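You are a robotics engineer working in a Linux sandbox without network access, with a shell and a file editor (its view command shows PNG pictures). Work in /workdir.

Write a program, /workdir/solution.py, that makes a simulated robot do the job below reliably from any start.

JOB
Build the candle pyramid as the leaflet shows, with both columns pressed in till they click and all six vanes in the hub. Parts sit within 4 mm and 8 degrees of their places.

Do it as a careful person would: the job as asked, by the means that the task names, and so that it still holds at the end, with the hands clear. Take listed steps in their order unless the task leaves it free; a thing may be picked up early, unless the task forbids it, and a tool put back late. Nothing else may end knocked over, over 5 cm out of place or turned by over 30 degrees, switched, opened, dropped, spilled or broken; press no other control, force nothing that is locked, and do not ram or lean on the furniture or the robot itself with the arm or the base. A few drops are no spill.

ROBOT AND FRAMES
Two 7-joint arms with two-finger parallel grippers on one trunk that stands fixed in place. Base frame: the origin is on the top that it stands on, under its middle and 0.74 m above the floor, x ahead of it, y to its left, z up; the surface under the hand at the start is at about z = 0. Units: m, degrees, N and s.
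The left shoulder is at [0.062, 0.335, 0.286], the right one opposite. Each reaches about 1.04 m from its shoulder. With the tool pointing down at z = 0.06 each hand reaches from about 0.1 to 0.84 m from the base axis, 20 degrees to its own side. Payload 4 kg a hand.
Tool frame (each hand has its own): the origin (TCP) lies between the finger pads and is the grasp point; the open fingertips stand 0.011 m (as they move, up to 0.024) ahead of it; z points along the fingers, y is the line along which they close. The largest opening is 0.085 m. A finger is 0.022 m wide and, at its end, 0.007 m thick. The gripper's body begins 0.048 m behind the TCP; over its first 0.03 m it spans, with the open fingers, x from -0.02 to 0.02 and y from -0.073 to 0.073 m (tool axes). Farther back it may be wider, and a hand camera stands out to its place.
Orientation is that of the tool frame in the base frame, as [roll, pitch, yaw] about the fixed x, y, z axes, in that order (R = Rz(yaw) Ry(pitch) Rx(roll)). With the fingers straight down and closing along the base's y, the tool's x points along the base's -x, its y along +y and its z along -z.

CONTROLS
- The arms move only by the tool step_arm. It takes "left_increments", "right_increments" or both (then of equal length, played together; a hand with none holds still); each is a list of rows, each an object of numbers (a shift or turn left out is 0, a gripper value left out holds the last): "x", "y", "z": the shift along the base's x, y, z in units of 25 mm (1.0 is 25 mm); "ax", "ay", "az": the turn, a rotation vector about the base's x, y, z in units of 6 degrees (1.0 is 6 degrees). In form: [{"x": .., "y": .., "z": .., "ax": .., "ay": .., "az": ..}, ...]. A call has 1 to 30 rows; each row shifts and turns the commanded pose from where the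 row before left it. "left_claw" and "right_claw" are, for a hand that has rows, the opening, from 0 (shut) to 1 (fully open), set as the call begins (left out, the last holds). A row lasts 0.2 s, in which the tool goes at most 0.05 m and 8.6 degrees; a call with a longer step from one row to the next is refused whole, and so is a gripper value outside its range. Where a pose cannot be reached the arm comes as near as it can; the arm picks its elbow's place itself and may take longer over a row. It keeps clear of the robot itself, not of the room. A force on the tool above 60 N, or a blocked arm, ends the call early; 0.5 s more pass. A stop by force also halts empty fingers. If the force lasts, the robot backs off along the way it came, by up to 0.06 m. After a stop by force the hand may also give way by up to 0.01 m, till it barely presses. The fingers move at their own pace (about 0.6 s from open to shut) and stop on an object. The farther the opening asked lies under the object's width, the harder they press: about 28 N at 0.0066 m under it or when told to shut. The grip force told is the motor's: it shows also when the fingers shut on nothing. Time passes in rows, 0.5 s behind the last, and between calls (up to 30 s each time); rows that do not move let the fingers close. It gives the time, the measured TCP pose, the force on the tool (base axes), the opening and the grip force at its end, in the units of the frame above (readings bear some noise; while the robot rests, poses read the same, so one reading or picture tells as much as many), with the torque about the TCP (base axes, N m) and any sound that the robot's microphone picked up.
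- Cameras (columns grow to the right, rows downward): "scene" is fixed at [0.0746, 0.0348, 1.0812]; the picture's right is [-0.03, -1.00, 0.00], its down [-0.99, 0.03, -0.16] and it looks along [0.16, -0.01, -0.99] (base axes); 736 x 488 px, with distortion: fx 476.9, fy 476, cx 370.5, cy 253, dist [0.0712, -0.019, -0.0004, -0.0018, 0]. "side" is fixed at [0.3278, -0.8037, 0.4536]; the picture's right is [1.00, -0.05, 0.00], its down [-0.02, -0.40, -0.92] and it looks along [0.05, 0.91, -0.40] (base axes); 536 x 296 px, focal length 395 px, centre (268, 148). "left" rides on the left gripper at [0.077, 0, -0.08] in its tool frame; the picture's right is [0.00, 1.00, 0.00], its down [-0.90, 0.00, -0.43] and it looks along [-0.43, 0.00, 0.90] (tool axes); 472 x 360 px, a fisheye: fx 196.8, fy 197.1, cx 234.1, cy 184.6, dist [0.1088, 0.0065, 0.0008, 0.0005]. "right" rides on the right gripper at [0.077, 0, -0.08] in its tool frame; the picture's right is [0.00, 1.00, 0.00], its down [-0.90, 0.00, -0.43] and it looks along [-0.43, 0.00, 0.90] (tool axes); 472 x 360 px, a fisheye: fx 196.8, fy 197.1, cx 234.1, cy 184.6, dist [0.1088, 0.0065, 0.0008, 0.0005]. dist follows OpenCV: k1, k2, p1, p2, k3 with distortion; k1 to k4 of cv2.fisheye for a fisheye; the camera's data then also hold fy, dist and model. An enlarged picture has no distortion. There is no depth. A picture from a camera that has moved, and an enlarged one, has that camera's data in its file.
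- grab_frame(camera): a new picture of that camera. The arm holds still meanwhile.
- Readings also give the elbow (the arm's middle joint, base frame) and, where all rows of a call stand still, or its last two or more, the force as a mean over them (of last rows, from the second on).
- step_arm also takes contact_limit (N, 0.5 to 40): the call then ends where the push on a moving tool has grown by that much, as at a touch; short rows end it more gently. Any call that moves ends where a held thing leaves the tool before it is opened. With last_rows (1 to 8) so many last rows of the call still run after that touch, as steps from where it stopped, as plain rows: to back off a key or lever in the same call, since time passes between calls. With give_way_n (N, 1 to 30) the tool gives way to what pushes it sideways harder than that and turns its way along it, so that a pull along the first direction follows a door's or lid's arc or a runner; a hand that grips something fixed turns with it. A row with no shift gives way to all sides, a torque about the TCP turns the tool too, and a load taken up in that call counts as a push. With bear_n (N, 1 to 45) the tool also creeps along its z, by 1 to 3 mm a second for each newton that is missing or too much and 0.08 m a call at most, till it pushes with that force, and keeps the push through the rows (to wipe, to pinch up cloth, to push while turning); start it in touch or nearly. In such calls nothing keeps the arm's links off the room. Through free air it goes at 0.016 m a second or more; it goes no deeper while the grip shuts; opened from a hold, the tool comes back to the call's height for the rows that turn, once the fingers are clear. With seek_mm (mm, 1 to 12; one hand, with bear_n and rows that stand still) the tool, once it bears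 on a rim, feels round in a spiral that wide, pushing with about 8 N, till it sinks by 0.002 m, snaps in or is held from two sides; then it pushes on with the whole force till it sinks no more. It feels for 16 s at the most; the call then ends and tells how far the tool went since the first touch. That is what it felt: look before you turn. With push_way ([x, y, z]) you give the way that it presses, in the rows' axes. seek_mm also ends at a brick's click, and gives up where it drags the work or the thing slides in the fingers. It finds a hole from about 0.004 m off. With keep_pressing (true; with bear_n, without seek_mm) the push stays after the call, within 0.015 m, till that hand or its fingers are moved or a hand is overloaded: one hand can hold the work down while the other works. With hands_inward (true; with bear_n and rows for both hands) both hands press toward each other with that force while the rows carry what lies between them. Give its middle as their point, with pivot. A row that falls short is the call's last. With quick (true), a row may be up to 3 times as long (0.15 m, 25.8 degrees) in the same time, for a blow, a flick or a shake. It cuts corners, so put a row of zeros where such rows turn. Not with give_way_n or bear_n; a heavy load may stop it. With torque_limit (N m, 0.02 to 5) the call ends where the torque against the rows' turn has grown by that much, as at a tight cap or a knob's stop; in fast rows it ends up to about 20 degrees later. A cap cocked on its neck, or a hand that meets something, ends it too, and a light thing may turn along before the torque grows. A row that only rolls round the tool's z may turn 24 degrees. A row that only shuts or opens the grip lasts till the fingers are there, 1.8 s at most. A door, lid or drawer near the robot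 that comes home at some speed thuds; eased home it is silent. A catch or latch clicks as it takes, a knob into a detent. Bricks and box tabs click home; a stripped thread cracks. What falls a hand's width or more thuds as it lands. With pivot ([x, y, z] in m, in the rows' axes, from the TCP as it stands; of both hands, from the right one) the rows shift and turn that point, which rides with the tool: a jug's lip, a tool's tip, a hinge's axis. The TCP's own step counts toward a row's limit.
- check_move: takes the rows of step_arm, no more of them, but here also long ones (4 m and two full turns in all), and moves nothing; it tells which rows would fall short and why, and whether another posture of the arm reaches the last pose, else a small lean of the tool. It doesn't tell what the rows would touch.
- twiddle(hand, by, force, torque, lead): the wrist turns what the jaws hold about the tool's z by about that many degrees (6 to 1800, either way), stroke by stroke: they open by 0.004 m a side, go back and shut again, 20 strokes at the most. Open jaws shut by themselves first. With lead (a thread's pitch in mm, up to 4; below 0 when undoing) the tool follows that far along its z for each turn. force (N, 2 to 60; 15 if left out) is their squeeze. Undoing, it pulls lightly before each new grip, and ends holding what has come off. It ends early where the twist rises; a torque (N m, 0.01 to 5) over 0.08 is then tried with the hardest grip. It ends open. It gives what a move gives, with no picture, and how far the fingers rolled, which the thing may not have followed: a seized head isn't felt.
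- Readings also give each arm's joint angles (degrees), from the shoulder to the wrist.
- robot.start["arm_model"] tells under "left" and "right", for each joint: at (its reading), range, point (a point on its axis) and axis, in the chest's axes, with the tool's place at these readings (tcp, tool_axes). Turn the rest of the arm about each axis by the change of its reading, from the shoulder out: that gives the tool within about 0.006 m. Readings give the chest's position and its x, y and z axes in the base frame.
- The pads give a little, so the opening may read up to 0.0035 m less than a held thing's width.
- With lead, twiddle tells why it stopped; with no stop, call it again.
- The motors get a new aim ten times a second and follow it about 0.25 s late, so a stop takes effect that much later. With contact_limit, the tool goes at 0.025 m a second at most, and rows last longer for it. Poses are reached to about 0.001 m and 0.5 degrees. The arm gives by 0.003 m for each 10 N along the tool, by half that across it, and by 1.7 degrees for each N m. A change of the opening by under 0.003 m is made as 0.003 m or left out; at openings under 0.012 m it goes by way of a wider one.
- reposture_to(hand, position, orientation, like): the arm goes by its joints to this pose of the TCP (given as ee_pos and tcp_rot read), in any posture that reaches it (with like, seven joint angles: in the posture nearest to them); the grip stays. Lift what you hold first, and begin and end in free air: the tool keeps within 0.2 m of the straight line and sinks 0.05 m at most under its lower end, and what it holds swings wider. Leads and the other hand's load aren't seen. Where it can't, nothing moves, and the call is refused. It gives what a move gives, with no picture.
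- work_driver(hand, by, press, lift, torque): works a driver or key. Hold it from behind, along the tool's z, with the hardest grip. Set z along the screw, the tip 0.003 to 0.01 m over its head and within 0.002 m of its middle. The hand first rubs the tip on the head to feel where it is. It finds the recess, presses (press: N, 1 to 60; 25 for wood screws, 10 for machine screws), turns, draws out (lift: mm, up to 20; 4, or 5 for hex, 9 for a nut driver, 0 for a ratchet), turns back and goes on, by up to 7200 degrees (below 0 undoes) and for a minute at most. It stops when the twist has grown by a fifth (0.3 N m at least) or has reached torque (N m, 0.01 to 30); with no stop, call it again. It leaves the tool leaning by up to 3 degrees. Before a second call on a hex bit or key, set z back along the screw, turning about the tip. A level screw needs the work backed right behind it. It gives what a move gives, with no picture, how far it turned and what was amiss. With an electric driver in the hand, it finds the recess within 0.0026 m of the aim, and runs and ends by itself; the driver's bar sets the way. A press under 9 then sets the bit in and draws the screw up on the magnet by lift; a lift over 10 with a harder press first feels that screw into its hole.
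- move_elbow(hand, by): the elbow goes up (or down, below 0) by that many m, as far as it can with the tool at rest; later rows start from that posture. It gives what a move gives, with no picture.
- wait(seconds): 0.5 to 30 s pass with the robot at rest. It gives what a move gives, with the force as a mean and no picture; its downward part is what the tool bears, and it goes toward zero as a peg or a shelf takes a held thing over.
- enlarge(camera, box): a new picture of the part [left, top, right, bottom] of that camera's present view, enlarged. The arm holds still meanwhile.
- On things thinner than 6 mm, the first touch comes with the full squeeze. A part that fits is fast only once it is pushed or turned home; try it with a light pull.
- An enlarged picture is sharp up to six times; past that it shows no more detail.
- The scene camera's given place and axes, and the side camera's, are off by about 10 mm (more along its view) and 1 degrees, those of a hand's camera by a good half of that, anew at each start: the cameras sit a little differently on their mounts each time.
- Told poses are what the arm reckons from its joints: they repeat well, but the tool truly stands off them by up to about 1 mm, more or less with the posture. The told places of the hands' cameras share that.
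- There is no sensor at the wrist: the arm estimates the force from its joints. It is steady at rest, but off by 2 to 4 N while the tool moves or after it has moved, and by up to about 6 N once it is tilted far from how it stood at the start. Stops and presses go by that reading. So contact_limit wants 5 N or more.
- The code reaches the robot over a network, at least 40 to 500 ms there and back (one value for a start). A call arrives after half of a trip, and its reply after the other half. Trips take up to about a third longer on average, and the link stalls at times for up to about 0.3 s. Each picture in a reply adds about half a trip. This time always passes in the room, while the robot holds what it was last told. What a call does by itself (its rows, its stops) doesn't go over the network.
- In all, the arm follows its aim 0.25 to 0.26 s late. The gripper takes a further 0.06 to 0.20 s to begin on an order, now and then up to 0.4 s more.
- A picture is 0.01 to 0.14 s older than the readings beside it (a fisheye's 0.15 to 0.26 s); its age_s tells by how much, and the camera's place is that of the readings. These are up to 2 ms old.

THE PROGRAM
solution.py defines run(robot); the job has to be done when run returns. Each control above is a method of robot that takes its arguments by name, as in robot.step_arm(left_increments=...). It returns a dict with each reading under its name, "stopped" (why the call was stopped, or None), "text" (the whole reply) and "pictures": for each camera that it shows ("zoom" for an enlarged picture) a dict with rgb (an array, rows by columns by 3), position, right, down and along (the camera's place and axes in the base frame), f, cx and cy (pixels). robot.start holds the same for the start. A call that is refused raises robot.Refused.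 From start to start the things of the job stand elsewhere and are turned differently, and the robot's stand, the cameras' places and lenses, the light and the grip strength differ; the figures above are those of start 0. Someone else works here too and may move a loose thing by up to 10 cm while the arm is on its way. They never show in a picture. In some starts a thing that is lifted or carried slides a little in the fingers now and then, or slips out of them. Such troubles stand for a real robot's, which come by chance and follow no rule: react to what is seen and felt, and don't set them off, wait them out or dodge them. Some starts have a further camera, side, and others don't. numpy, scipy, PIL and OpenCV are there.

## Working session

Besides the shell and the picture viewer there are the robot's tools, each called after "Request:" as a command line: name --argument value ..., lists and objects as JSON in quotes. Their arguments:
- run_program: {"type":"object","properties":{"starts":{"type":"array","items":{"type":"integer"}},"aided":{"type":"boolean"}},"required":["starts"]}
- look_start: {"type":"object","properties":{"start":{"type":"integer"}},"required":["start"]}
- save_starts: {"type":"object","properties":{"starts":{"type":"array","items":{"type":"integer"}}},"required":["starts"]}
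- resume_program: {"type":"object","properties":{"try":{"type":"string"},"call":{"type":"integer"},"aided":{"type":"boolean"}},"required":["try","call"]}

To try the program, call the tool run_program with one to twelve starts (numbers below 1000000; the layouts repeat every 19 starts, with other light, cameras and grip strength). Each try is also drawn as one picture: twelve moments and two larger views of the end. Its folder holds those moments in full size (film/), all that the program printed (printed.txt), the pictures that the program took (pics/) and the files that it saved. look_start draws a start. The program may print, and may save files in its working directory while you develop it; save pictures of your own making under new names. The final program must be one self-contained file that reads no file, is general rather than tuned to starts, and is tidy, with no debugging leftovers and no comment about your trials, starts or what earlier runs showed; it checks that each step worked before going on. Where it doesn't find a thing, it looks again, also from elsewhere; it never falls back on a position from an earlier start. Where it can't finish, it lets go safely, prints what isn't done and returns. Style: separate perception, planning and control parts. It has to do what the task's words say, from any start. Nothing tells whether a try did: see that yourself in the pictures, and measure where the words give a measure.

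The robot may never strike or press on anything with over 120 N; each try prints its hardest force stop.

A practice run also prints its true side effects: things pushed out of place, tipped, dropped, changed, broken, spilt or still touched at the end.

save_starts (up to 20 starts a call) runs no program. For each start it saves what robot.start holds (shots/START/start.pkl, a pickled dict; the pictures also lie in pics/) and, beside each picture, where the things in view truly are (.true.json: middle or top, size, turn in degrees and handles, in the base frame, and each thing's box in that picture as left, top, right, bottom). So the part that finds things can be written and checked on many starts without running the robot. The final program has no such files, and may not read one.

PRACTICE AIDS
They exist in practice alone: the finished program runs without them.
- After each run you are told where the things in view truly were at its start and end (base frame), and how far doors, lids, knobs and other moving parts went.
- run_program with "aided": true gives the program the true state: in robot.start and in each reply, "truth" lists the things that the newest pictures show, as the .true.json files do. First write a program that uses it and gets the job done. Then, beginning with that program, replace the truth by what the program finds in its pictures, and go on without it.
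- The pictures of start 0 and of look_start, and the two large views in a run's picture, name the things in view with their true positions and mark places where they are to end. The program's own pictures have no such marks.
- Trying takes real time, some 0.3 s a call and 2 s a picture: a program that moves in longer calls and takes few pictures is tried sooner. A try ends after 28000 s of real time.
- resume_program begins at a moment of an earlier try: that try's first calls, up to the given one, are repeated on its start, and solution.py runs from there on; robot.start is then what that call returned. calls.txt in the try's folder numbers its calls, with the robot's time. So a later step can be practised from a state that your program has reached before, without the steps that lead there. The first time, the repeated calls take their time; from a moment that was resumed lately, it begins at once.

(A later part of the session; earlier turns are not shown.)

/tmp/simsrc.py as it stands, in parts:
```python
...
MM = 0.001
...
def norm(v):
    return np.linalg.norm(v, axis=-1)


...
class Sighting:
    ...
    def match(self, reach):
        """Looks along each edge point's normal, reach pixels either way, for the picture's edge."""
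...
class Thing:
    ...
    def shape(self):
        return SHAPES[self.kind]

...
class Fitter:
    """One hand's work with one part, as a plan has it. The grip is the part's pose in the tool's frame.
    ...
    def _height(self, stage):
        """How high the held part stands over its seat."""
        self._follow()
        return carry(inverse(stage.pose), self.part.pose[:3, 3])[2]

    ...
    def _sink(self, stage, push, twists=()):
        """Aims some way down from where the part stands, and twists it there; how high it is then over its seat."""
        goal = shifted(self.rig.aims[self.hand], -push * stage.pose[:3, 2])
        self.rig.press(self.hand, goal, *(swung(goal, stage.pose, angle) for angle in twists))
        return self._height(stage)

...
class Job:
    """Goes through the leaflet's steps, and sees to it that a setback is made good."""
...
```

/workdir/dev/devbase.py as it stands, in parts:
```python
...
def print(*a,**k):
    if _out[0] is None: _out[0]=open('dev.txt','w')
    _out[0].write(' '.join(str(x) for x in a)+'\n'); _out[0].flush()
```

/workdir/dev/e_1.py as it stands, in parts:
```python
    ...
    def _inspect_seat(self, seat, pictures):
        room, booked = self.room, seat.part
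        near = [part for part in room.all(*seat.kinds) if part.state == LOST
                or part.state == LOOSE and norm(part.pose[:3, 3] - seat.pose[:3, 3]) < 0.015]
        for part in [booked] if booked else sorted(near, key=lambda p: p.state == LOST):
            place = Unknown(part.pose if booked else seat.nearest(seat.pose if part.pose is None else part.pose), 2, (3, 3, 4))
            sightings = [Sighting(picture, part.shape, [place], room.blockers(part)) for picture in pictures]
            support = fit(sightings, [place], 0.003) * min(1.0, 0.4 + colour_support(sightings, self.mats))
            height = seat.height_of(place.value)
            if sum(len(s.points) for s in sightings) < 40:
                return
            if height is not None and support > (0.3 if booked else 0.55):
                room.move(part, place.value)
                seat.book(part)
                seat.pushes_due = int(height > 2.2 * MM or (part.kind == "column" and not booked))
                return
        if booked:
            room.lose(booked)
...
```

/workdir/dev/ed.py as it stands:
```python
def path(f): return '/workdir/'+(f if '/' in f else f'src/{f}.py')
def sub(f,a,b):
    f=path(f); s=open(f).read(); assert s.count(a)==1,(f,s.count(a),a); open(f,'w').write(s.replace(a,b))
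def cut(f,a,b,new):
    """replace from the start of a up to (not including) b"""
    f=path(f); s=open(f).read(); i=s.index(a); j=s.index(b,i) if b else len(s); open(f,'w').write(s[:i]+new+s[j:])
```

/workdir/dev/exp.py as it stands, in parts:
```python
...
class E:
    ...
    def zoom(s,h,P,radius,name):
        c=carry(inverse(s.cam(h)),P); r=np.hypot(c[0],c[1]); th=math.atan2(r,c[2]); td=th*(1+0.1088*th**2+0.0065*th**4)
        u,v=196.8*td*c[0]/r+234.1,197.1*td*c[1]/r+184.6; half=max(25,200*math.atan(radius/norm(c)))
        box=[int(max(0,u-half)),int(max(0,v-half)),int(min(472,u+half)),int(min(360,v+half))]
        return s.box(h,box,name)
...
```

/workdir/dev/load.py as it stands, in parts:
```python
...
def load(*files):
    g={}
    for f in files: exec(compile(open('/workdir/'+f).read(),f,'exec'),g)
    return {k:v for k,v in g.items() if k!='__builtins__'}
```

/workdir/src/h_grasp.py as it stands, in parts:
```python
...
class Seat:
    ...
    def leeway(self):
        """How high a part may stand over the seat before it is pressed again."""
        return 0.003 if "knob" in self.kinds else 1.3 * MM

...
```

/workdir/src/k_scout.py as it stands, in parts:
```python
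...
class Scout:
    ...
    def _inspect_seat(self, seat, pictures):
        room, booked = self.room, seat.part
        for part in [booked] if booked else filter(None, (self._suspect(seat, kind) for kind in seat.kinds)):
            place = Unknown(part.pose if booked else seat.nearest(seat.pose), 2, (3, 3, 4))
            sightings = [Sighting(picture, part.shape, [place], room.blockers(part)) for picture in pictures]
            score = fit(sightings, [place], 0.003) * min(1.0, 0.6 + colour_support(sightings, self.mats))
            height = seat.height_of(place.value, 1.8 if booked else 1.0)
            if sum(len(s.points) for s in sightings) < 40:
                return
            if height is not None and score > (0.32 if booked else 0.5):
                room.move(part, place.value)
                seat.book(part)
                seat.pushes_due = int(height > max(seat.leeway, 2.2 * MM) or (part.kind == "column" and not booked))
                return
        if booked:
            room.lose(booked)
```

Request:
run_program --starts '[101,106,91,61,62,64]'

```text
start 101: the program ran to its end; ended at 1986 s after 971 calls; force stops 0; side effects: none; picture: runs/031_start101/film.png
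truly, at the start (base frame, m): round pyramid base middle [0.307, -0.078, 0.015], turned -90.0 degrees; red column knob middle [0.144, -0.222, 0.009], turned 30.0 degrees; red column knob middle [0.058, -0.408, 0.009], turned 7.0 degrees; white turntable middle [0.599, -0.339, 0.095], turned -143.0 degrees; small toadstool middle [0.435, -0.219, 0.009], turned -91.0 degrees; small fir tree middle [0.315, -0.494, 0.009], turned -149.0 degrees; small fir tree middle [0.177, -0.277, 0.027], turned -155.0 degrees; red candle middle [0.354, -0.367, 0.034], turned -77.0 degrees; red candle middle [0.367, -0.42, 0.034], turned -77.0 degrees; red candle middle [0.412, -0.353, 0.034], turned -77.0 degrees; red candle middle [0.425, -0.407, 0.034], turned -77.0 degrees; cross bar middle [0.466, -0.044, 0.005], turned -99.0 degrees; red vane hub middle [0.123, -0.104, 0.011], turned -52.0 degrees; wooden vane middle [0.272, 0.203, 0.021], turned 90.0 degrees; wooden vane middle [0.139, 0.201, 0.007], turned -14.0 degrees; wooden vane middle [0.342, 0.203, 0.021], turned 90.0 degrees
truly, at the end (base frame, m): round pyramid base middle [0.304, -0.083, 0.015], turned -85.0 degrees; red column knob middle [0.31, -0.147, 0.16], turned 6.0 degrees; red column knob middle [0.298, -0.019, 0.16], turned -80.0 degrees; white turntable middle [0.304, -0.083, 0.099], turned -82.0 degrees; small toadstool middle [0.319, -0.102, 0.044], turned -19.0 degrees; small fir tree middle [0.28, -0.086, 0.053], turned -87.0 degrees; small fir tree middle [0.314, -0.06, 0.053], turned -109.0 degrees; red candle middle [0.353, -0.033, 0.046], turned -12.0 degrees; red candle middle [0.247, -0.042, 0.046], turned -147.0 degrees; red candle middle [0.362, -0.122, 0.046], turned -9.0 degrees; red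 candle middle [0.255, -0.132, 0.046], turned 22.0 degrees; cross bar middle [0.304, -0.082, 0.146], turned -85.0 degrees; red vane hub middle [0.304, -0.083, 0.189], turned -66.0 degrees; wooden vane middle [0.244, -0.077, 0.2], turned 174.0 degrees; wooden vane middle [0.364, -0.089, 0.2], turned -6.0 degrees; wooden vane middle [0.328, -0.138, 0.2], turned -66.0 degrees
Setback: the right hand didn't arrive: stopped in row 28 (right hand): the held thing left the tool; the commanded pose is now the measured one.
The pyramid is built.

start 106: the program ran to its end; ended at 2125 s after 935 calls; force stops 0; side effects: none; picture: runs/031_start106/film.png
truly, at the start (base frame, m): round pyramid base middle [0.244, 0.044, 0.015], turned 91.0 degrees; red column knob middle [0.468, -0.257, 0.009], turned -12.0 degrees; red column knob middle [0.076, -0.07, 0.009], turned 69.0 degrees; white turntable middle [0.56, -0.218, 0.095], turned 151.0 degrees; small toadstool middle [0.41, 0.068, 0.009], turned -158.0 degrees; small fir tree middle [0.458, 0.107, 0.027], turned 154.0 degrees; small fir tree middle [0.148, -0.12, 0.027], turned 3.0 degrees; red candle middle [0.342, -0.205, 0.034], turned -90.0 degrees; red candle middle [0.342, -0.26, 0.034], turned -90.0 degrees; red candle middle [0.402, -0.205, 0.034], turned -90.0 degrees; red candle middle [0.402, -0.26, 0.034], turned -90.0 degrees; cross bar middle [0.385, 0.068, 0.005], turned -92.0 degrees; red vane hub middle [0.044, -0.181, 0.011], turned -38.0 degrees; wooden vane middle [0.352, 0.208, 0.007], turned -28.0 degrees; wooden vane middle [0.046, 0.214, 0.007], turned -70.0 degrees; wooden vane middle [0.304, 0.357, 0.021], turned 86.0 degrees
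truly, at the end (base frame, m): round pyramid base middle [0.244, 0.044, 0.015], turned 91.0 degrees; red column knob middle [0.242, 0.109, 0.16], turned -96.0 degrees; red column knob middle [0.244, -0.02, 0.16], turned 128.0 degrees; white turntable middle [0.244, 0.044, 0.099], turned 152.0 degrees; small toadstool middle [0.219, 0.043, 0.044], turned 112.0 degrees; small fir tree middle [0.255, 0.066, 0.053], turned 17.0 degrees; small fir tree middle [0.257, 0.023, 0.052], turned -137.0 degrees; red candle middle [0.298, 0.0, 0.046], turned -147.0 degrees; red candle middle [0.189, 0.088, 0.046], turned -46.0 degrees; red candle middle [0.191, -0.001, 0.046], turned -174.0 degrees; red candle middle [0.296, 0.09, 0.046], turned 162.0 degrees; cross bar middle [0.244, 0.044, 0.146], turned -89.0 degrees; red vane hub middle [0.244, 0.044, 0.189], turned -147.0 degrees; wooden vane middle [0.24, 0.104, 0.2], turned 93.0 degrees; wooden vane middle [0.247, -0.016, 0.2], turned -87.0 degrees; wooden vane middle [0.298, 0.017, 0.2], turned -27.0 degrees
Setback: the hub isn't in the fingers.
Setback: the vane isn't where it was.
Setback: the vane isn't in the fingers.
The pyramid is built.

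start 91: the program ran to its end; ended at 1973 s after 904 calls; force stops 0; side effects: none; picture: runs/031_start91/film.png
truly, at the start (base frame, m): round pyramid base middle [0.332, 0.105, 0.015], turned -90.0 degrees; red column knob middle [0.125, -0.217, 0.009], turned 93.0 degrees; red column knob middle [0.11, -0.029, 0.009], turned 105.0 degrees; white turntable middle [0.581, -0.089, 0.095], turned -32.0 degrees; small toadstool middle [0.447, 0.153, 0.009], turned -48.0 degrees; small fir tree middle [0.203, 0.122, 0.027], turned 122.0 degrees; small fir tree middle [0.162, 0.011, 0.027], turned -60.0 degrees; red candle middle [0.384, -0.152, 0.034], turned -85.0 degrees; red candle middle [0.388, -0.207, 0.034], turned -85.0 degrees; red candle middle [0.443, -0.147, 0.034], turned -85.0 degrees; red candle middle [0.448, -0.202, 0.034], turned -85.0 degrees; cross bar middle [0.479, 0.108, 0.005], turned -87.0 degrees; red vane hub middle [0.181, -0.123, 0.011], turned -159.0 degrees; wooden vane middle [0.288, 0.448, 0.007], turned 136.0 degrees; wooden vane middle [0.506, 0.295, 0.007], turned -81.0 degrees; wooden vane middle [0.196, 0.222, 0.006], turned -114.0 degrees
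truly, at the end (base frame, m): round pyramid base middle [0.332, 0.104, 0.015], turned -90.0 degrees; red column knob middle [0.332, 0.168, 0.16], turned 82.0 degrees; red column knob middle [0.332, 0.041, 0.161], turned 76.0 degrees; white turntable middle [0.333, 0.104, 0.099], turned -91.0 degrees; small toadstool middle [0.308, 0.105, 0.044], turned 166.0 degrees; small fir tree middle [0.345, 0.083, 0.053], turned 126.0 degrees; small fir tree middle [0.345, 0.126, 0.053], turned 19.0 degrees; red candle middle [0.386, 0.059, 0.046], turned -152.0 degrees; red candle middle [0.279, 0.15, 0.046], turned -74.0 degrees; red candle middle [0.279, 0.06, 0.046], turned 168.0 degrees; red candle middle [0.386, 0.149, 0.046], turned -149.0 degrees; cross bar middle [0.332, 0.104, 0.146], turned -90.0 degrees; red vane hub middle [0.333, 0.104, 0.189], turned -120.0 degrees; wooden vane middle [0.273, 0.104, 0.2], turned -180.0 degrees; wooden vane middle [0.363, 0.157, 0.2], turned 60.0 degrees; wooden vane middle [0.303, 0.052, 0.2], turned -120.0 degrees
Setback: the right hand found no way to the vane.
Setback: the vane isn't where it was.
Setback: the vane has turned in the fingers.
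The pyramid is built.

start 61: the program ran to its end; ended at 1595 s after 840 calls; force stops 0; side effects: none; picture: runs/031_start61/film.png
truly, at the start (base frame, m): round pyramid base middle [0.323, -0.002, 0.015], turned -85.0 degrees; red column knob middle [0.507, -0.059, 0.009], turned -140.0 degrees; red column knob middle [0.219, -0.173, 0.009], turned 57.0 degrees; white turntable middle [0.546, -0.279, 0.095], turned 23.0 degrees; small toadstool middle [0.456, -0.036, 0.018], turned 141.0 degrees; small fir tree middle [0.266, -0.208, 0.027], turned -7.0 degrees; small fir tree middle [0.163, -0.164, 0.027], turned 135.0 degrees; red candle middle [0.392, -0.255, 0.034], turned -90.0 degrees; red candle middle [0.392, -0.31, 0.034], turned -90.0 degrees; red candle middle [0.452, -0.255, 0.034], turned -90.0 degrees; red candle middle [0.452, -0.31, 0.034], turned -90.0 degrees; cross bar middle [0.486, 0.058, 0.005], turned -93.0 degrees; red vane hub middle [0.053, -0.199, 0.011], turned 61.0 degrees; wooden vane middle [0.062, 0.185, 0.007], turned 32.0 degrees; wooden vane middle [0.311, 0.329, 0.007], turned -144.0 degrees; wooden vane middle [0.487, 0.362, 0.007], turned -128.0 degrees
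truly, at the end (base frame, m): round pyramid base middle [0.322, 0.001, 0.015], turned -85.0 degrees; red column knob middle [0.316, 0.065, 0.161], turned -165.0 degrees; red column knob middle [0.328, -0.062, 0.161], turned -15.0 degrees; white turntable middle [0.322, 0.001, 0.099], turned -23.0 degrees; small toadstool middle [0.307, 0.021, 0.044], turned -151.0 degrees; small fir tree middle [0.312, -0.022, 0.052], turned -131.0 degrees; small fir tree middle [0.346, 0.004, 0.053], turned 83.0 degrees; red candle middle [0.38, -0.038, 0.046], turned -147.0 degrees; red candle middle [0.264, 0.041, 0.046], turned 92.0 degrees; red candle middle [0.371, 0.052, 0.046], turned 4.0 degrees; red candle middle [0.273, -0.048, 0.046], turned -10.0 degrees; cross bar middle [0.322, 0.002, 0.146], turned -85.0 degrees; red vane hub middle [0.322, 0.001, 0.189], turned 113.0 degrees; wooden vane middle [0.345, -0.055, 0.2], turned -67.0 degrees; wooden vane middle [0.262, 0.009, 0.2], turned 172.0 degrees; wooden vane middle [0.358, 0.049, 0.2], turned 53.0 degrees
Setback: the left hand found no way to the vane.
Setback: the vane isn't where it was.
Setback: the left hand found no way to the vane.
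The pyramid is built.

start 62: the program ran to its end; ended at 2118 s after 975 calls; force stops 0; side effects: none; picture: runs/031_start62/film.png
truly, at the start (base frame, m): round pyramid base middle [0.297, 0.207, 0.015], turned -92.0 degrees; red column knob middle [0.162, 0.141, 0.009], turned 28.0 degrees; red column knob middle [0.246, -0.043, 0.009], turned 53.0 degrees; white turntable middle [0.568, 0.007, 0.095], turned -141.0 degrees; small toadstool middle [0.19, -0.148, 0.018], turned 128.0 degrees; small fir tree middle [0.279, 0.045, 0.027], turned 159.0 degrees; small fir tree middle [0.406, -0.171, 0.027], turned -118.0 degrees; red candle middle [0.398, -0.052, 0.034], turned -88.0 degrees; red candle middle [0.399, -0.107, 0.034], turned -88.0 degrees; red candle middle [0.458, -0.05, 0.034], turned -88.0 degrees; red candle middle [0.459, -0.105, 0.034], turned -88.0 degrees; cross bar middle [0.42, 0.2, 0.005], turned 91.0 degrees; red vane hub middle [0.156, 0.002, 0.011], turned -32.0 degrees; wooden vane middle [0.099, 0.188, 0.006], turned 65.0 degrees; wooden vane middle [0.173, 0.363, 0.007], turned 155.0 degrees; wooden vane middle [0.332, 0.553, 0.007], turned 24.0 degrees
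truly, at the end (base frame, m): round pyramid base middle [0.297, 0.209, 0.015], turned -92.0 degrees; red column knob middle [0.295, 0.146, 0.161], turned 35.0 degrees; red column knob middle [0.299, 0.273, 0.163], turned 81.0 degrees; white turntable middle [0.297, 0.209, 0.099], turned -33.0 degrees; small toadstool middle [0.283, 0.189, 0.044], turned -58.0 degrees; small fir tree middle [0.285, 0.231, 0.053], turned -88.0 degrees; small fir tree middle [0.321, 0.208, 0.053], turned 116.0 degrees; red candle middle [0.349, 0.163, 0.046], turned -61.0 degrees; red candle middle [0.242, 0.166, 0.046], turned 115.0 degrees; red candle middle [0.351, 0.253, 0.046], turned -14.0 degrees; red candle middle [0.244, 0.256, 0.046], turned -14.0 degrees; cross bar middle [0.297, 0.209, 0.146], turned 88.0 degrees; red vane hub middle [0.297, 0.21, 0.189], turned 61.0 degrees; wooden vane middle [0.357, 0.211, 0.2], turned 1.0 degrees; wooden vane middle [0.326, 0.262, 0.2], turned 61.0 degrees; wooden vane middle [0.266, 0.261, 0.2], turned 121.0 degrees
Setback: the knob wasn't seen in its seat.
Setback: the vane can't be brought to its place as it is held.
Setback: the vane can't be brought to its place as it is held.
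The pyramid is built.

start 64: the program ran to its end; ended at 1971 s after 998 calls; force stops 0; side effects: none; picture: runs/031_start64/film.png
truly, at the start (base frame, m): round pyramid base middle [0.34, 0.093, 0.015], turned -90.0 degrees; red column knob middle [0.232, -0.029, 0.009], turned 141.0 degrees; red column knob middle [0.087, -0.118, 0.009], turned -151.0 degrees; white turntable middle [0.56, -0.087, 0.095], turned 38.0 degrees; small toadstool middle [0.178, 0.032, 0.018], turned 81.0 degrees; small fir tree middle [0.506, 0.031, 0.027], turned 129.0 degrees; small fir tree middle [0.237, -0.198, 0.027], turned -108.0 degrees; red candle middle [0.376, -0.176, 0.034], turned -90.0 degrees; red candle middle [0.377, -0.231, 0.034], turned -90.0 degrees; red candle middle [0.436, -0.176, 0.034], turned -90.0 degrees; red candle middle [0.437, -0.231, 0.034], turned -90.0 degrees; cross bar middle [0.48, 0.102, 0.005], turned -92.0 degrees; red vane hub middle [0.267, 0.253, 0.011], turned 72.0 degrees; wooden vane middle [0.301, 0.434, 0.021], turned 89.0 degrees; wooden vane middle [0.159, 0.15, 0.006], turned 171.0 degrees; wooden vane middle [0.371, 0.433, 0.021], turned 89.0 degrees
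truly, at the end (base frame, m): round pyramid base middle [0.34, 0.093, 0.015], turned -90.0 degrees; red column knob middle [0.34, 0.157, 0.16], turned 158.0 degrees; red column knob middle [0.341, 0.028, 0.16], turned -111.0 degrees; white turntable middle [0.341, 0.092, 0.099], turned 29.0 degrees; small toadstool middle [0.316, 0.093, 0.044], turned 0.0 degrees; small fir tree middle [0.353, 0.071, 0.052], turned -56.0 degrees; small fir tree middle [0.354, 0.114, 0.053], turned -151.0 degrees; red candle middle [0.287, 0.047, 0.046], turned -31.0 degrees; red candle middle [0.394, 0.138, 0.046], turned -89.0 degrees; red candle middle [0.394, 0.048, 0.046], turned 145.0 degrees; red candle middle [0.287, 0.137, 0.046], turned -21.0 degrees; cross bar middle [0.341, 0.092, 0.146], turned -90.0 degrees; red vane hub middle [0.341, 0.092, 0.189], turned 101.0 degrees; wooden vane middle [0.398, 0.073, 0.2], turned -19.0 degrees; wooden vane middle [0.295, 0.053, 0.2], turned -139.0 degrees; wooden vane middle [0.33, 0.151, 0.2], turned 101.0 degrees
Setback: the toadstool and its seat weren't seen well.
Setback: the right hand found no way to the toadstool.
Setback: the toadstool and its seat weren't seen well.
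Setback: the vane has turned in the fingers.
Setback: the vane has turned in the fingers.
The pyramid is built.
```

```bash
cd /workdir/dev; cp ../solution.py /tmp/final_031.py; cat fin.py; python3 fin.py 031
```

```text
"""fin.py RUNNO: the last two inspection pictures of each start, and the worst offsets"""
import pickle,glob,sys,cv2,numpy as np,re,os
ims=[]
for d in sorted(glob.glob(f'/workdir/runs/{sys.argv[1]}_*')):
    fs=sorted(glob.glob(d+'/pics/*zoom*.png'),key=lambda f:int(re.match(r'\d+',os.path.basename(f))[0]))
    for f in (fs[-3],fs[-1]):
        im=cv2.resize(cv2.imread(f),(330,330)); cv2.putText(im,d.split('start')[1],(4,18),0,.6,(0,0,255),2); ims.append(im)
    if os.path.exists(d+'/dev.txt'):
        t=open(d+'/dev.txt').read().split('INSPECT')[-1]; R=np.array([[float(x) for x in m.split()] for m in re.findall(r'^    \w+ \[(.*?)\]',t,re.M)]); print(d[-10:],len(R),'worst mm %.1f deg %.1f'%(np.linalg.norm(R[:,:3],axis=1).max(),np.linalg.norm(R[:,3:],axis=1).max()))
while len(ims)%4: ims.append(ims[0]*0)
cv2.imwrite('/workdir/view/a.png',np.vstack([np.hstack(ims[k:k+4]) for k in range(0,len(ims),4)]))
```

View /workdir/view/a.png

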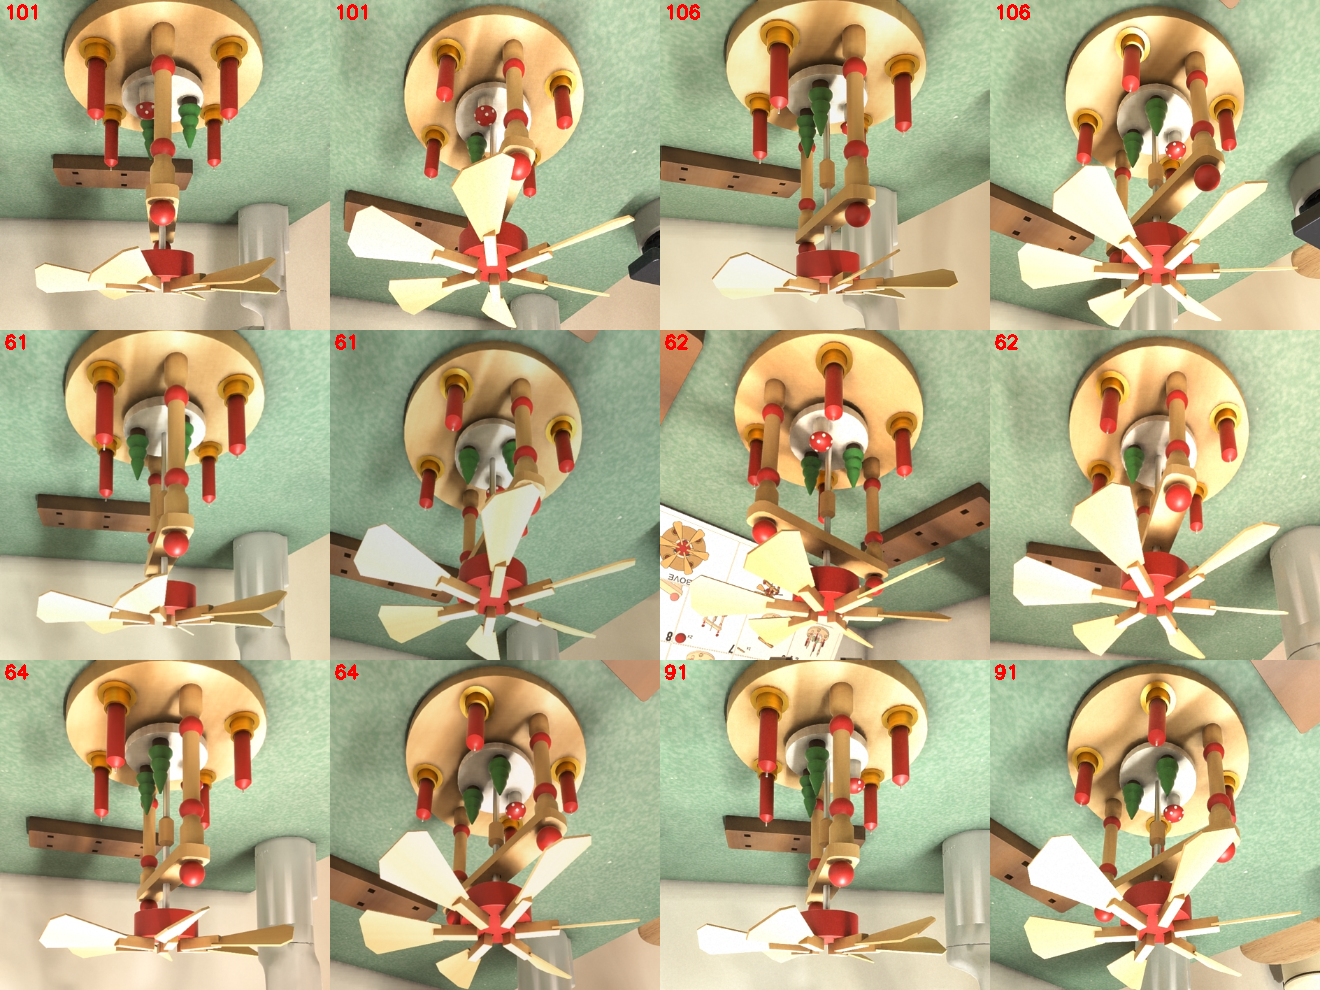

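```bash
cd /workdir/runs/031_start62; head -5 calls.txt; grep -n "" calls.txt | sed -n 540,720p | cut -c1-150 | awk 'NR%1==0' | head -10; ls pics | sed -n 1,3p; python3 - <<'EOF'
import json,glob,re,os,numpy as np
for f in sorted(glob.glob('pics/*zoom.json'),key=lambda f:int(re.match(r'\d+',os.path.basename(f))[0])):
    d=json.load(open(f)); p=np.array(d['position']); a=np.array(d['along'])
    v=np.array([.299,.273,.158])-p; off=np.linalg.norm(v-a*(v@a))
    if off<.012: print(os.path.basename(f),p.round(2),round(off*1e3),end=' | ')
EOF
```

```text
1 1.4 s step_arm
2 11.4 s reposture_to
3 12.6 s step_arm
4 12.8 s enlarge
5 13.2 s enlarge
540:540 1098.3 s enlarge
541:541 1099.6 s step_arm
542:542 1102.5 s step_arm
543:543 1104.3 s step_arm
544:544 1105.4 s step_arm
545:545 1107.8 s step_arm
546:546 1113.3 s step_arm
547:547 1114.4 s step_arm
548:548 1114.7 s enlarge
549:549 1117.3 s step_arm
000_left.json
000_left.png
000_right.json
124_zoom.json [0.35 0.21 0.33] 3 | 597_zoom.json [0.37 0.29 0.34] 9 | 
```

```bash
cd /workdir/runs/031_start62; python3 - <<'EOF'
import json,glob,re,os,numpy as np,cv2
ims=[]
for f in sorted(glob.glob('pics/*zoom.json'),key=lambda f:int(re.match(r'\d+',os.path.basename(f))[0])):
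    n=int(re.match(r'\d+',os.path.basename(f))[0])
    if not 590<n<760 and n<960: continue
    d=json.load(open(f)); p=np.array(d['position']); v=np.array([.299,.273,.158])-p
    z=v@d['along']; u=(d['cx']+d['f']*(v@d['right'])/z,d['cy']+d['f']*(v@d['down'])/z); im=cv2.imread(f[:-4]+'png')
    if z>0 and 20<u[0]<im.shape[1]-20 and 20<u[1]<im.shape[0]-20:
        r=int(.028*d['f']/z); c=cv2.resize(cv2.getRectSubPix(im,(2*r,2*r),u),(220,220))[::-1,::-1].copy(); cv2.putText(c,str(n),(4,16),0,.5,(0,255,255),1); ims.append(c)
print(len(ims)); ims=ims[:30]
while len(ims)%6: ims.append(ims[0]*0)
cv2.imwrite('/workdir/view/a.png',np.vstack([np.hstack(ims[k:k+6]) for k in range(0,len(ims),6)]))
EOF
sed -n 590,700p calls.txt | awk '{printf "%s:%s:%s ",$1,$2,substr($4,1,1)}'
```

```text
28
590:1205.3:s 591:1205.5:e 592:1206.9:s 593:1209.8:s 594:1211.6:s 595:1213.4:s 596:1215.8:s 597:1220.6:s 598:1221.8:s 599:1222.0:e 600:1224.8:s 601:1229.7:s 602:1230.0:e 603:1230.3:e 604:1232.4:s 605:1232.6:e 606:1233.0:e 607:1234.4:s 608:1235.8:s 609:1238.1:s 610:1240.0:s 611:1242.0:s 612:1244.0:s 613:1245.1:s 614:1247.2:s 615:1248.8:s 616:1249.9:s 617:1252.5:s 618:1252.7:e 619:1253.1:e 620:1255.6:s 621:1257.1:s 622:1257.4:e 623:1258.7:s 624:1261.6:s 625:1263.3:s 626:1266.5:s 627:1268.4:s 628:1272.0:s 629:1274.3:s 630:1278.7:s 631:1281.2:s 632:1283.7:s 633:1284.2:e 634:1284.5:e 635:1290.5:s 636:1292.1:s 637:1295.6:r 638:1299.2:r 639:1301.8:s 640:1302.9:s 641:1303.2:e 642:1304.5:s 643:1307.6:s 644:1309.3:s 645:1310.4:s 646:1311.6:s 647:1313.9:s 648:1316.3:s 649:1323.2:s 650:1329.7:s 651:1336.9:s 652:1344.8:s 653:1351.7:s 654:1359.0:s 655:1366.5:s 656:1373.7:s 657:1380.7:s 658:1387.4:s 659:1394.1:s 660:1401.0:s 661:1408.9:s 662:1410.1:s 663:1413.0:s 664:1415.8:s 665:1419.7:r 666:1424.4:r 667:1425.5:s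 668:1432.4:s 669:1432.7:e 670:1437.4:s 671:1437.7:e 672:1442.5:s 673:1442.7:e 674:1448.8:s 675:1449.0:e 676:1449.4:e 677:1449.7:e 678:1450.0:e 679:1453.8:s 680:1454.0:e 681:1454.4:e 682:1454.7:e 683:1455.1:e 684:1459.1:s 685:1459.3:e 686:1459.7:e 687:1460.0:e 688:1460.4:e 689:1464.3:s 690:1464.6:e 691:1464.9:e 692:1465.3:e 693:1465.6:e 694:1472.6:s 695:1472.9:e 696:1473.2:e 697:1473.5:e 698:1474.0:e 699:1475.9:s 700:1485.4:r 
```

View /workdir/view/a.png

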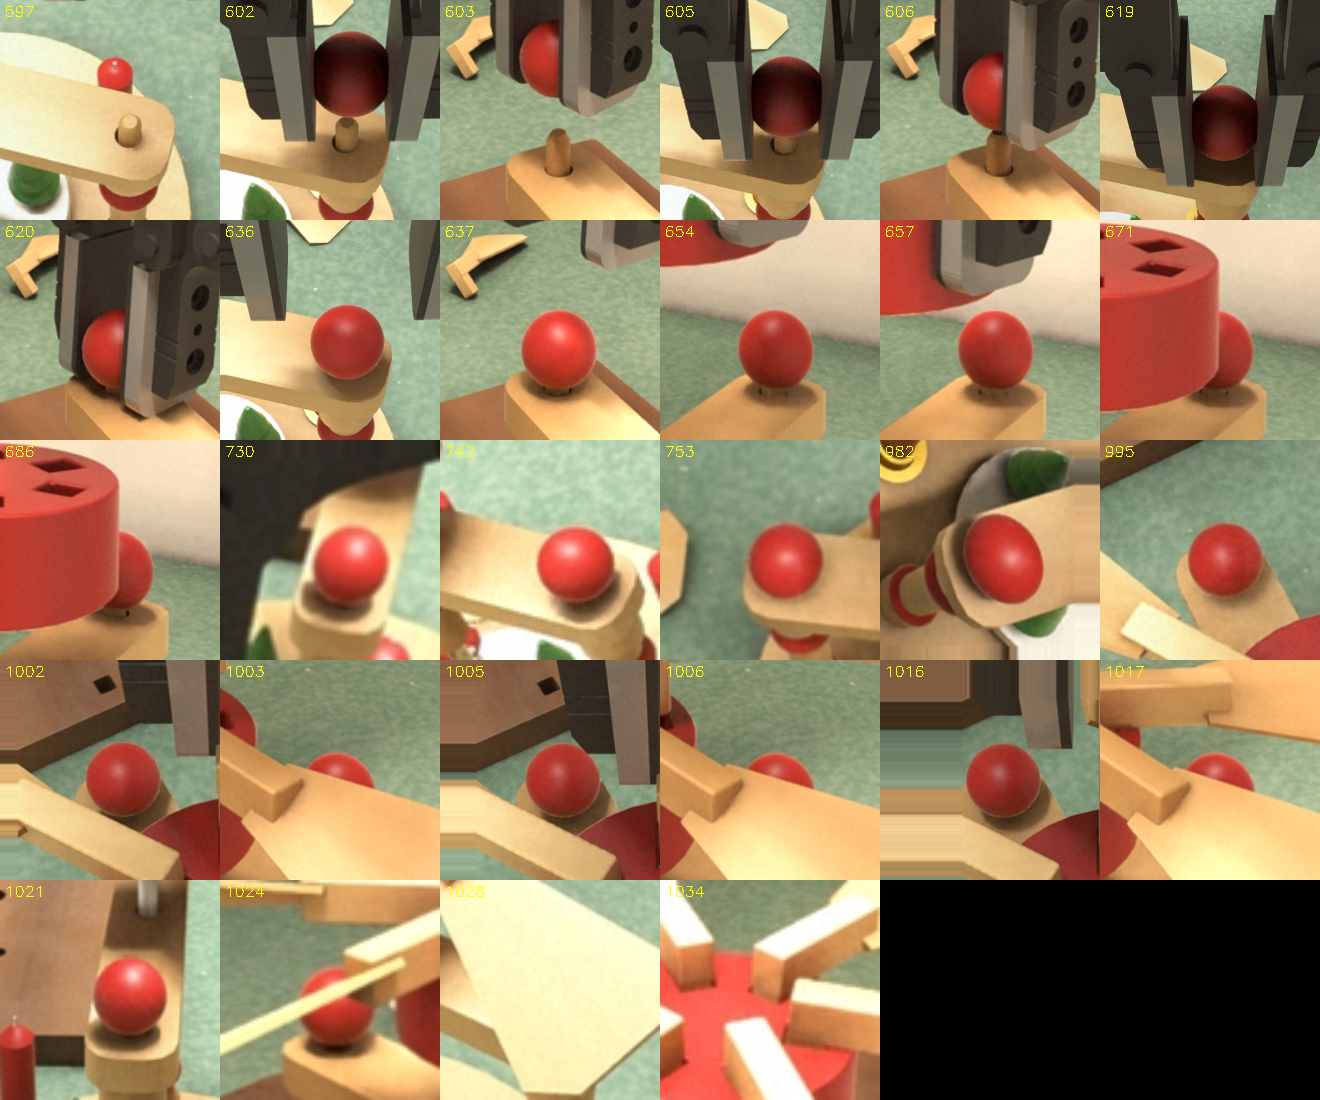

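```bash
cd /workdir/runs; grep -n "KNOB_DEPTH\|KNOB_MIDDLE.*=" ../src/c_kit.py | head -5; python3 - <<'EOF'
import glob,re
for f in sorted(glob.glob('02[1-9]_*/dev.txt')):
    t=open(f).read(); out=[]
    for b in t.split('\nPLAN ')[1:]:
        h=b.split('\n')[0]
        if ' knob ' in h and ('Seat' in h or 'NoneType' in h):
            b=b.split('INSPECT')[0]
            ms=re.findall(r' meas .*off \[(.*?)\] ([\d.]+)',b)
            n=len(re.findall('  press',b))
            if ms: out.append(('T' if 'NoneType' in h else 'w')+'%d:%s/%s'%(n,ms[-1][0].split()[-1],ms[-1][1]))
    last=t.split('INSPECT')[-1]; fin=re.findall(r'^    knob \[(.*?)\]',last,re.M)
    print(f[:-8],' '.join(out),'| end',[x.split()[2] for x in fin])
EOF
```

```text
11:KNOB_RADIUS, KNOB_MIDDLE = 9.4, 7.6
12:BEARING_TOP, BEARING_DEPTH, CUP_TOP, CUP_DEPTH, KNOB_DEPTH, HUB_DEPTH = 22.0, 18.0, 29.0, 13.0, 10.0, 16.0
021_start48 w9:-0.2/0.6 T1:1.9/1.6 | end []
022_start48 w6:0.3/2.7 | end []
023_start39 w3:-0.1/1.6 w5:0./1.1 | end ['-0.5', '-0.5']
023_start50 w4:-0./1.4 w8:0./1.8 | end ['0.2', '-0.8']
023_start53 w4:0.4/0.5 w4:0.7/1.8 | end ['0.', '-0.8']
023_start54  | end []
023_start55 w8:-0.2/1.0 w3:-0.2/1.5 | end ['-0.7', '-0.6']
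023_start56 w5:-0.1/2.2 w5:-0.2/4.7 | end ['-0.1', '-1.']
024_start54 w5:-0.5/1.2 w4:-0.8/1.8 | end ['-1.', '-0.6']
027_start38 w4:-0.2/0.8 w4:-0.4/0.4 | end ['-0.8', '-0.8']
027_start40 w11:0.5/2.5 w4:-0.4/1.4 | end ['0.8', '-0.4']
027_start41 w4:-0.3/0.4 w3:-0.7/1.0 | end ['-0.5', '-1.3']
027_start42 w4:0.8/1.5 w4:0.4/2.0 | end ['-0.2', '0.8']
027_start43 w6:-0.2/1.3 w4:0.1/1.9 | end ['-0.6', '-0.7']
027_start44  | end []
028_start45 w3:-0.5/1.5 w4:-0.5/0.3 | end ['-0.5', '-0.9']
028_start57 w4:-0./0.8 w3:-0.3/0.9 | end ['-0.2', '-0.3']
028_start63 w5:0.1/1.0 w7:0.4/0.2 | end ['0.2', '-0.2']
028_start65 w4:-0.1/0.1 w3:0./1.0 | end ['-0.4', '-1.']
028_start73 w5:0./1.2 w3:0.5/2.5 | end ['0.5', '-0.1']
028_start74 w3:1.2/1.7 w5:0.3/3.1 | end ['-0.4', '0.6']
029_start67 w4:-0.1/2.3 w5:-0.7/4.2 | end ['-1.1', '-0.']
029_start68 w4:-0./2.8 w4:1./1.5 | end ['-0.4', '-0.6']
029_start70 w4:-0.3/0.5 w4:-0.1/0.4 | end ['-0.5', '-0.1']
029_start71 w3:-0.6/1.2 w5:-0.4/0.7 | end ['-0.8', '-0.4']
029_start72 w5:0.3/7.6 w4:0.4/1.6 | end ['-0.8', '-0.3']
029_start75 w11:-0.5/3.9 w5:0.1/1.6 | end ['-0.6', '-1.']
```

```bash
cd /workdir; grep -n "PLAN" runs/029_start75/dev.txt | sed -n 10,18p | cut -c1-120; ls runs/029_start75/st | sort -n | tr '\n' ' '; cat > /tmp/e.py <<'EOF'
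from ed import *
sub('h_grasp','return 0.003 if "knob" in self.kinds else 1.3 * MM','return (2.0 if "knob" in self.kinds else 1.3) * MM')
sub('k_scout','int(height > max(seat.leeway, 2.2 * MM) or (part.kind','int(height > 2.2 * MM or (part.kind')
EOF
cd dev; PYTHONPATH=.:$PYTHONPATH python3 /tmp/e.py; cat > hack.py <<'EOF'
def _wring(self, seat):
    for push in self.TWISTING_PUSHES:
        h=self._height(seat)
        if h<0.0038: return
        self._sink(seat, min(push, h-0.0022), [15,-15,0])
Fitter._wring=_wring
_os=Job.open_seats
Job.open_seats=lambda s:[] if (q:=_os(s)) and 'hub' in q[0].kinds else q
EOF
cd ..; cat dev/build.py
```

```text
112:PLAN t608 c294 tree [ 225.5 -239.8    8.9] lean 100 right Seat cost 33/172 tilt 55 side -83 cpu 70
126:PLAN t669 c325 candle [ 393.  -255.6   33.8] lean 1 right Seat cost 0/53 tilt 1 side 44 cpu 72
142:PLAN t726 c359 candle [ 453.1 -255.8   33.8] lean 0 right Seat cost 0/38 tilt 0 side -58 cpu 75
160:PLAN t787 c396 candle [ 392.9 -310.4   33.6] lean 1 right Seat cost 0/63 tilt 1 side -2 cpu 77
176:PLAN t847 c430 candle [ 452.9 -310.8   33.8] lean 0 right Seat cost 0/44 tilt 0 side 136 cpu 79
206:PLAN t939 c476 bar [495.7  34.    5.1] lean 0 right BarSeat cost 0/70 tilt 0 side -78 cpu 86
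215:PLAN t989 c496 bar [475.3  25.4   5. ] lean 0 left BarSeat cost 0/51 tilt 0 side 110 cpu 89
239:PLAN t1059 c542 knob [ 155.3 -192.1    8.5] lean 0 left Seat cost 32/98 tilt 30 side 72 cpu 96
249:PLAN t1136 c574 knob [273.1 -63.3  24.2] lean 0 left Seat cost 32/235 tilt 30 side 75 cpu 106
48.pkl 81.pkl 112.pkl 142.pkl 186.pkl 229.pkl 253.pkl 261.pkl 281.pkl 294.pkl 325.pkl 359.pkl 396.pkl 430.pkl 464.pkl 476.pkl 488.pkl 496.pkl 542.pkl 555.pkl 574.pkl 641.pkl 682.pkl 686.pkl 693.pkl 727.pkl 758.pkl 790.pkl 826.pkl 856.pkl 890.pkl 921.pkl 934.pkl import sys,glob
src=''.join(open(f).read() for f in sorted(glob.glob('/workdir/src/*.py')))
for f in sys.argv[1:]: src+='\n\n'+open('/workdir/dev/'+f).read()
compile(src,'s','exec'); open('/workdir/solution.py','w').write(src); print(len(src.split('\n')),'lines')
```

```bash
cd /workdir; grep -n "PLAN.*knob" runs/029_start71/dev.txt runs/028_start45/dev.txt runs/028_start65/dev.txt runs/027_start41/dev.txt | cut -c1-150; ls runs/028_start65/st | sort -n | tr '\n' ' '
```

```text
runs/029_start71/dev.txt:211:PLAN t847 c452 knob [ 471.3 -167.5    8.5] lean 0 right Seat cost 0/62 tilt 0 side -64 cpu 71
runs/029_start71/dev.txt:226:PLAN t909 c485 knob [ 178.2 -377.1    8.4] lean 0 right Seat cost 32/125 tilt 30 side -17 cpu 75
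runs/028_start45/dev.txt:215:PLAN t921 c469 knob [231.8 -28.6   8.5] lean 0 left Seat cost 0/58 tilt 0 side 71 cpu 71
runs/028_start45/dev.txt:230:PLAN t983 c501 knob [  86.3 -117.7    8.5] lean 0 left Seat cost 8/97 tilt 0 side -34 cpu 75
runs/028_start65/dev.txt:210:PLAN t781 c456 knob [ 165.2 -205.     8.4] lean 0 left Seat cost 32/100 tilt 30 side 74 cpu 78
runs/028_start65/dev.txt:227:PLAN t860 c494 knob [ 137.3 -339.1    8.5] lean 0 left Seat cost 32/232 tilt 30 side 8 cpu 82
runs/027_start41/dev.txt:214:PLAN t957 c460 knob [ 181.3 -305.8    8.5] lean 0 right Seat cost 32/122 tilt 30 side 13 cpu 97
runs/027_start41/dev.txt:231:PLAN t1047 c498 knob [  27.2 -149.     8.4] lean 0 left Seat cost 18/106 tilt 12 side -109 cpu 104
54.pkl 87.pkl 120.pkl 152.pkl 183.pkl 226.pkl 268.pkl 301.pkl 333.pkl 365.pkl 400.pkl 412.pkl 456.pkl 494.pkl 528.pkl 559.pkl 587.pkl 617.pkl 649.pkl 682.pkl 714.pkl 731.pkl 741.pkl 756.pkl 765.pkl 797.pkl 808.pkl 
```

```bash
cd /workdir; echo "029_start71 452" > dev/resume.txt; python3 dev/build.py devbase.py trace.py hack.py; ls runs/029_start71/st/452.pkl; sed -n 450,454p runs/029_start71/calls.txt
```

```text
3247 lines
runs/029_start71/st/452.pkl
450 847.0 s step_arm
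451 847.3 s enlarge
452 847.7 s enlarge
453 853.1 s step_arm
454 854.5 s step_arm
```

Request:
resume_program --try "029_start71" --call 452

```text
start 71: the program ran to its end; ended at 1076 s after 106 calls; force stops 0; side effects: none; picture: runs/032_start71/film.png
truly, at the start (base frame, m): round pyramid base middle [0.332, -0.095, 0.015], turned -90.0 degrees; red column knob middle [0.178, -0.377, 0.009], turned 104.0 degrees; red column knob middle [0.471, -0.168, 0.009], turned -41.0 degrees; white turntable middle [0.469, -0.249, 0.099], turned -85.0 degrees; small toadstool middle [0.21, -0.424, 0.018], turned -103.0 degrees; small fir tree middle [0.391, -0.466, 0.027], turned 164.0 degrees; small fir tree middle [0.27, -0.264, 0.027], turned 7.0 degrees; red candle middle [0.416, -0.352, 0.034], turned -85.0 degrees; red candle middle [0.42, -0.407, 0.034], turned -85.0 degrees; red candle middle [0.475, -0.347, 0.034], turned -85.0 degrees; red candle middle [0.48, -0.402, 0.034], turned -85.0 degrees; cross bar middle [0.462, -0.041, 0.005], turned 92.0 degrees; red vane hub middle [0.078, -0.141, 0.011], turned 38.0 degrees; wooden vane middle [0.272, 0.203, 0.021], turned 90.0 degrees; wooden vane middle [0.186, 0.143, 0.006], turned -98.0 degrees; wooden vane middle [0.342, 0.203, 0.021], turned 90.0 degrees
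truly, at the end (base frame, m): round pyramid base middle [0.332, -0.096, 0.015], turned -90.0 degrees; red column knob middle [0.332, -0.031, 0.162], turned 95.0 degrees; red column knob middle [0.333, -0.159, 0.16], turned -38.0 degrees; white turntable middle [0.332, -0.095, 0.099], turned 91.0 degrees; small toadstool middle [0.32, -0.117, 0.044], turned 179.0 degrees; small fir tree middle [0.356, -0.095, 0.053], turned 87.0 degrees; small fir tree middle [0.319, -0.074, 0.053], turned 126.0 degrees; red candle middle [0.385, -0.05, 0.046], turned -23.0 degrees; red candle middle [0.278, -0.051, 0.046], turned 98.0 degrees; red candle middle [0.386, -0.14, 0.046], turned -40.0 degrees; red candle middle [0.279, -0.141, 0.046], turned -8.0 degrees; cross bar middle [0.332, -0.096, 0.146], turned 90.0 degrees; red vane hub middle [0.078, -0.141, 0.011], turned 38.0 degrees; wooden vane middle [0.272, 0.203, 0.021], turned 90.0 degrees; wooden vane middle [0.186, 0.143, 0.006], turned -98.0 degrees; wooden vane middle [0.342, 0.203, 0.021], turned 90.0 degrees
```

```bash
cd /workdir; rm dev/resume.txt; python3 dev/build.py; cut -c1-190 runs/032_start71/dev.txt
```

```text
3116 lines

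PLAN t848 c452 knob [ 471.3 -167.5    8.5] lean 0 right Seat cost 0/62 tilt 0 side -64 cpu 1
 confirm 0.95 [-0.4  0.1  0. ] 1.5 pic 0
 picked t864 c460 opening 17.5
 meas r sup 0.96 0.99 0.91 part [ 0.  -0.6 -0.2  0.2  0.2 -0. ] guide [-0.8 -0.8  0.1  0.3 -0.2 -0. ] off [ 0.   1.2 80.1] 0.4 pic 1
 watch True t872 c464 side 67 (own -59) elev 18 dist 0.30 cpu 0.3
 meas rl sup 0.96 0.78 0.82 part [-0.1 -0.1  0.4  0.   0.1  0.2] guide [-0.1 -0.1 -0.1  0.  -0.   0. ] off [-0.6 -0.3 22.1] 0.2 pic 2
 meas rl sup 0.94 0.76 0.79 part [-0.  -0.1 -0.3 -0.6 -0.3  0.2] guide [ 0.1  0.2 -0.  -0.   0.  -0. ] off [-0.3 -0.2 12.6] 0.6 pic 4
  press t882 c473 asked -5.6 got [ 0.1  0.3 -4.7] Fmax [0.3 0.7 1.4] F [0.3 0.8 0.5] 
 entered t882 c473 off [0.  0.  7.4]
  press t892 c475 asked -5.0 got [-0.3  0.6 -4.5] Fmax [ 0.5 -1.8  0.7] F [ 0.5 -1.8  0.7] tw
 inserted t892 c475 clicked False off [-0.3  0.5  2.9] F [ 0.5 -1.8  0.7]
 meas rl sup 0.93 0.71 0.74 part [ 0.3 -0.3  0.1 -0.7 -1.6  0.8] guide [-0.2  0.1  0.2 -0.1 -0.1  0. ] off [0.2 0.3 2.8] 1.8 pic 6

PLAN t896 c479 knob [ 332.4 -159.3  163. ] lean 2 right NoneType cost 0/14 tilt 2 side -28 cpu 3
 confirm 0.95 [ 0.2 -0.3 -0. ] 1.6 pic 8
  press t912 c487 asked -11.0 got [-0.2  0.3 -5.3] Fmax [-1.1 -0.8 11.5] F [ 0.3  0.3 -1.1] 
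 watch True t915 c488 side 67 (own -30) elev 18 dist 0.31 cpu 0.3
 meas rl sup 0.89 0.80 0.84 part [ 0.2  0.2 -2.5 -0.5  0.2  1.3] guide [ 0.2 -0.   0.2 -0.1  0.1  0.2] off [0.5 0.  0.1] 2.0 pic 9

PLAN t915 c490 knob [ 178.2 -377.1    8.4] lean 0 right Seat cost 32/124 tilt 30 side -17 cpu 6
 confirm 0.94 [ 0.3 -0.3 -0. ] 1.6 pic 11
 picked t934 c498 opening 17.5
 park left True t937 c499
 meas r sup 1.00 0.77 0.77 part [-1.2  0.   0.6 -0.   1.1 -0.3] guide [ 1.  -0.4  0.3  0.   0.3 -0.2] off [-2.9  0.1 80.4] 1.0 pic 12
 watch True t965 c507 side -159 (own -17) elev 15 dist 0.24 cpu 2.6
 meas rl sup 0.99 0.76 0.76 part [-1.   0.2 -0.3 -0.  -0.5  0.1] guide [-0.  -0.4 -0.4  0.  -0.  -0.1] off [-0.6  0.1 22.2] 0.5 pic 13
 meas rl sup 0.97 0.85 0.85 part [-0.3 -0.  -0.1 -0.  -0.1  0.1] guide [-0.3  0.  -0.4  0.  -0.1  0. ] off [ 0.4 -0.2 13.5] 0.2 pic 15
  press t975 c516 asked -5.1 got [-0.2 -0.2 -3.6] Fmax [1.3 1.2 3.7] F [1.3 1.2 1.5] 
 entered t975 c516 off [-0.  -0.2  8. ]
  press t986 c519 asked -5.0 got [-0.3  0.4 -3. ] Fmax [3.1 0.9 4.9] F [2.6 0.8 1.1] tw
  press t997 c522 asked -2.8 got [-1.2 -0.4 -1.2] Fmax [3.1 2.  5.3] F [2.2 2.3 1.4] tw
 inserted t997 c522 clicked False off [-1.4 -0.1  3.8] F [2.2 2.3 1.4]
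 meas rl sup 0.90 0.57 0.57 part [ 0.2 -0.2 -0.3 -0.3 -0.5 -0.3] guide [-0.9 -0.3  0.2  0.  -0.2  0.2] off [-0.3 -0.   3.3] 0.6 pic 17

PLAN t1000 c526 knob [331.2 -32.3 162.9] lean 1 right NoneType cost 0/13 tilt 1 side -3 cpu 10
 confirm 0.97 [-0.   0.3  0. ] 0.6 pic 19
  press t1017 c534 asked -11.3 got [ 0.8  0.4 -3.4] Fmax [-2.3  0.2 18.9] F [1.3 2.2 2.8] 
  press t1023 c536 asked -16.0 got [-0.4 -0.8 -0.4] Fmax [-2.5 -1.8 31.3] F [-0.1  2.4  0.1] 
  press t1031 c538 asked -20.4 got [-0.1  0.4 -0.1] Fmax [-5.  -6.1 36.4] F [ 1.9  2.  -1.7] 
 watch True t1033 c539 side -159 (own -2) elev 15 dist 0.24 cpu 0.3
 meas rl sup 0.86 0.70 0.77 part [ 0.2  0.5 -1.1 -0.8  2.6 -0. ] guide [-0.3  0.4  0.2  0.1 -0.1 -0.2] off [0.2 0.4 2. ] 2.6 pic 20
 park right True t1039 c542
 park left True t1062 c554
INSPECT t1066 c556 pics 22 .. 25 cpu 16
    column [ 0.   0.1 -0.1  0.   0.1 -0. ] 0.83 
    column [-0.1 -0.1  0.1  0.1 -0.   0. ] 0.84 
    turntable [ 0.  -0.2 -0.1 -0.1  0.  -0. ] 0.93 
    toadstool [-0.4 -0.1  0.6  0.4 -0.4  0. ] 0.90 
    tree [ 0.7 -0.2  0.1  0.8 -0.1 -0. ] 0.77 
    tree [-0.3 -1.   0.1 -0.2 -0.1 -0. ] 0.78 
    candle [-0.1 -0.1  0.4  0.5 -0.3 -0. ] 0.99 
    candle [ 0.3 -0.1  0.2  0.2  0.5 -0. ] 0.99 
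    candle [-0.4  0.   0.9  0.8 -0.   0. ] 0.95 
    candle [-0.  -0.3  0.4 -0.2  1.  -0. ] 0.98 
    bar [ 0.  -0.1 -0.8  0.2  0.1 -0. ] 1.00 
    knob [ 0.6  0.1 -0.2 -1.6 -2.   0. ] 0.95 
    knob [-0.   0.4  1.3 -1.9  2.3 -0. ] 0.97 
 park left True t1072 c557
 park right True t1076 c558
Not fitted: 1 hub, 6 vane
END real 365 cpu 16 calls 558
```

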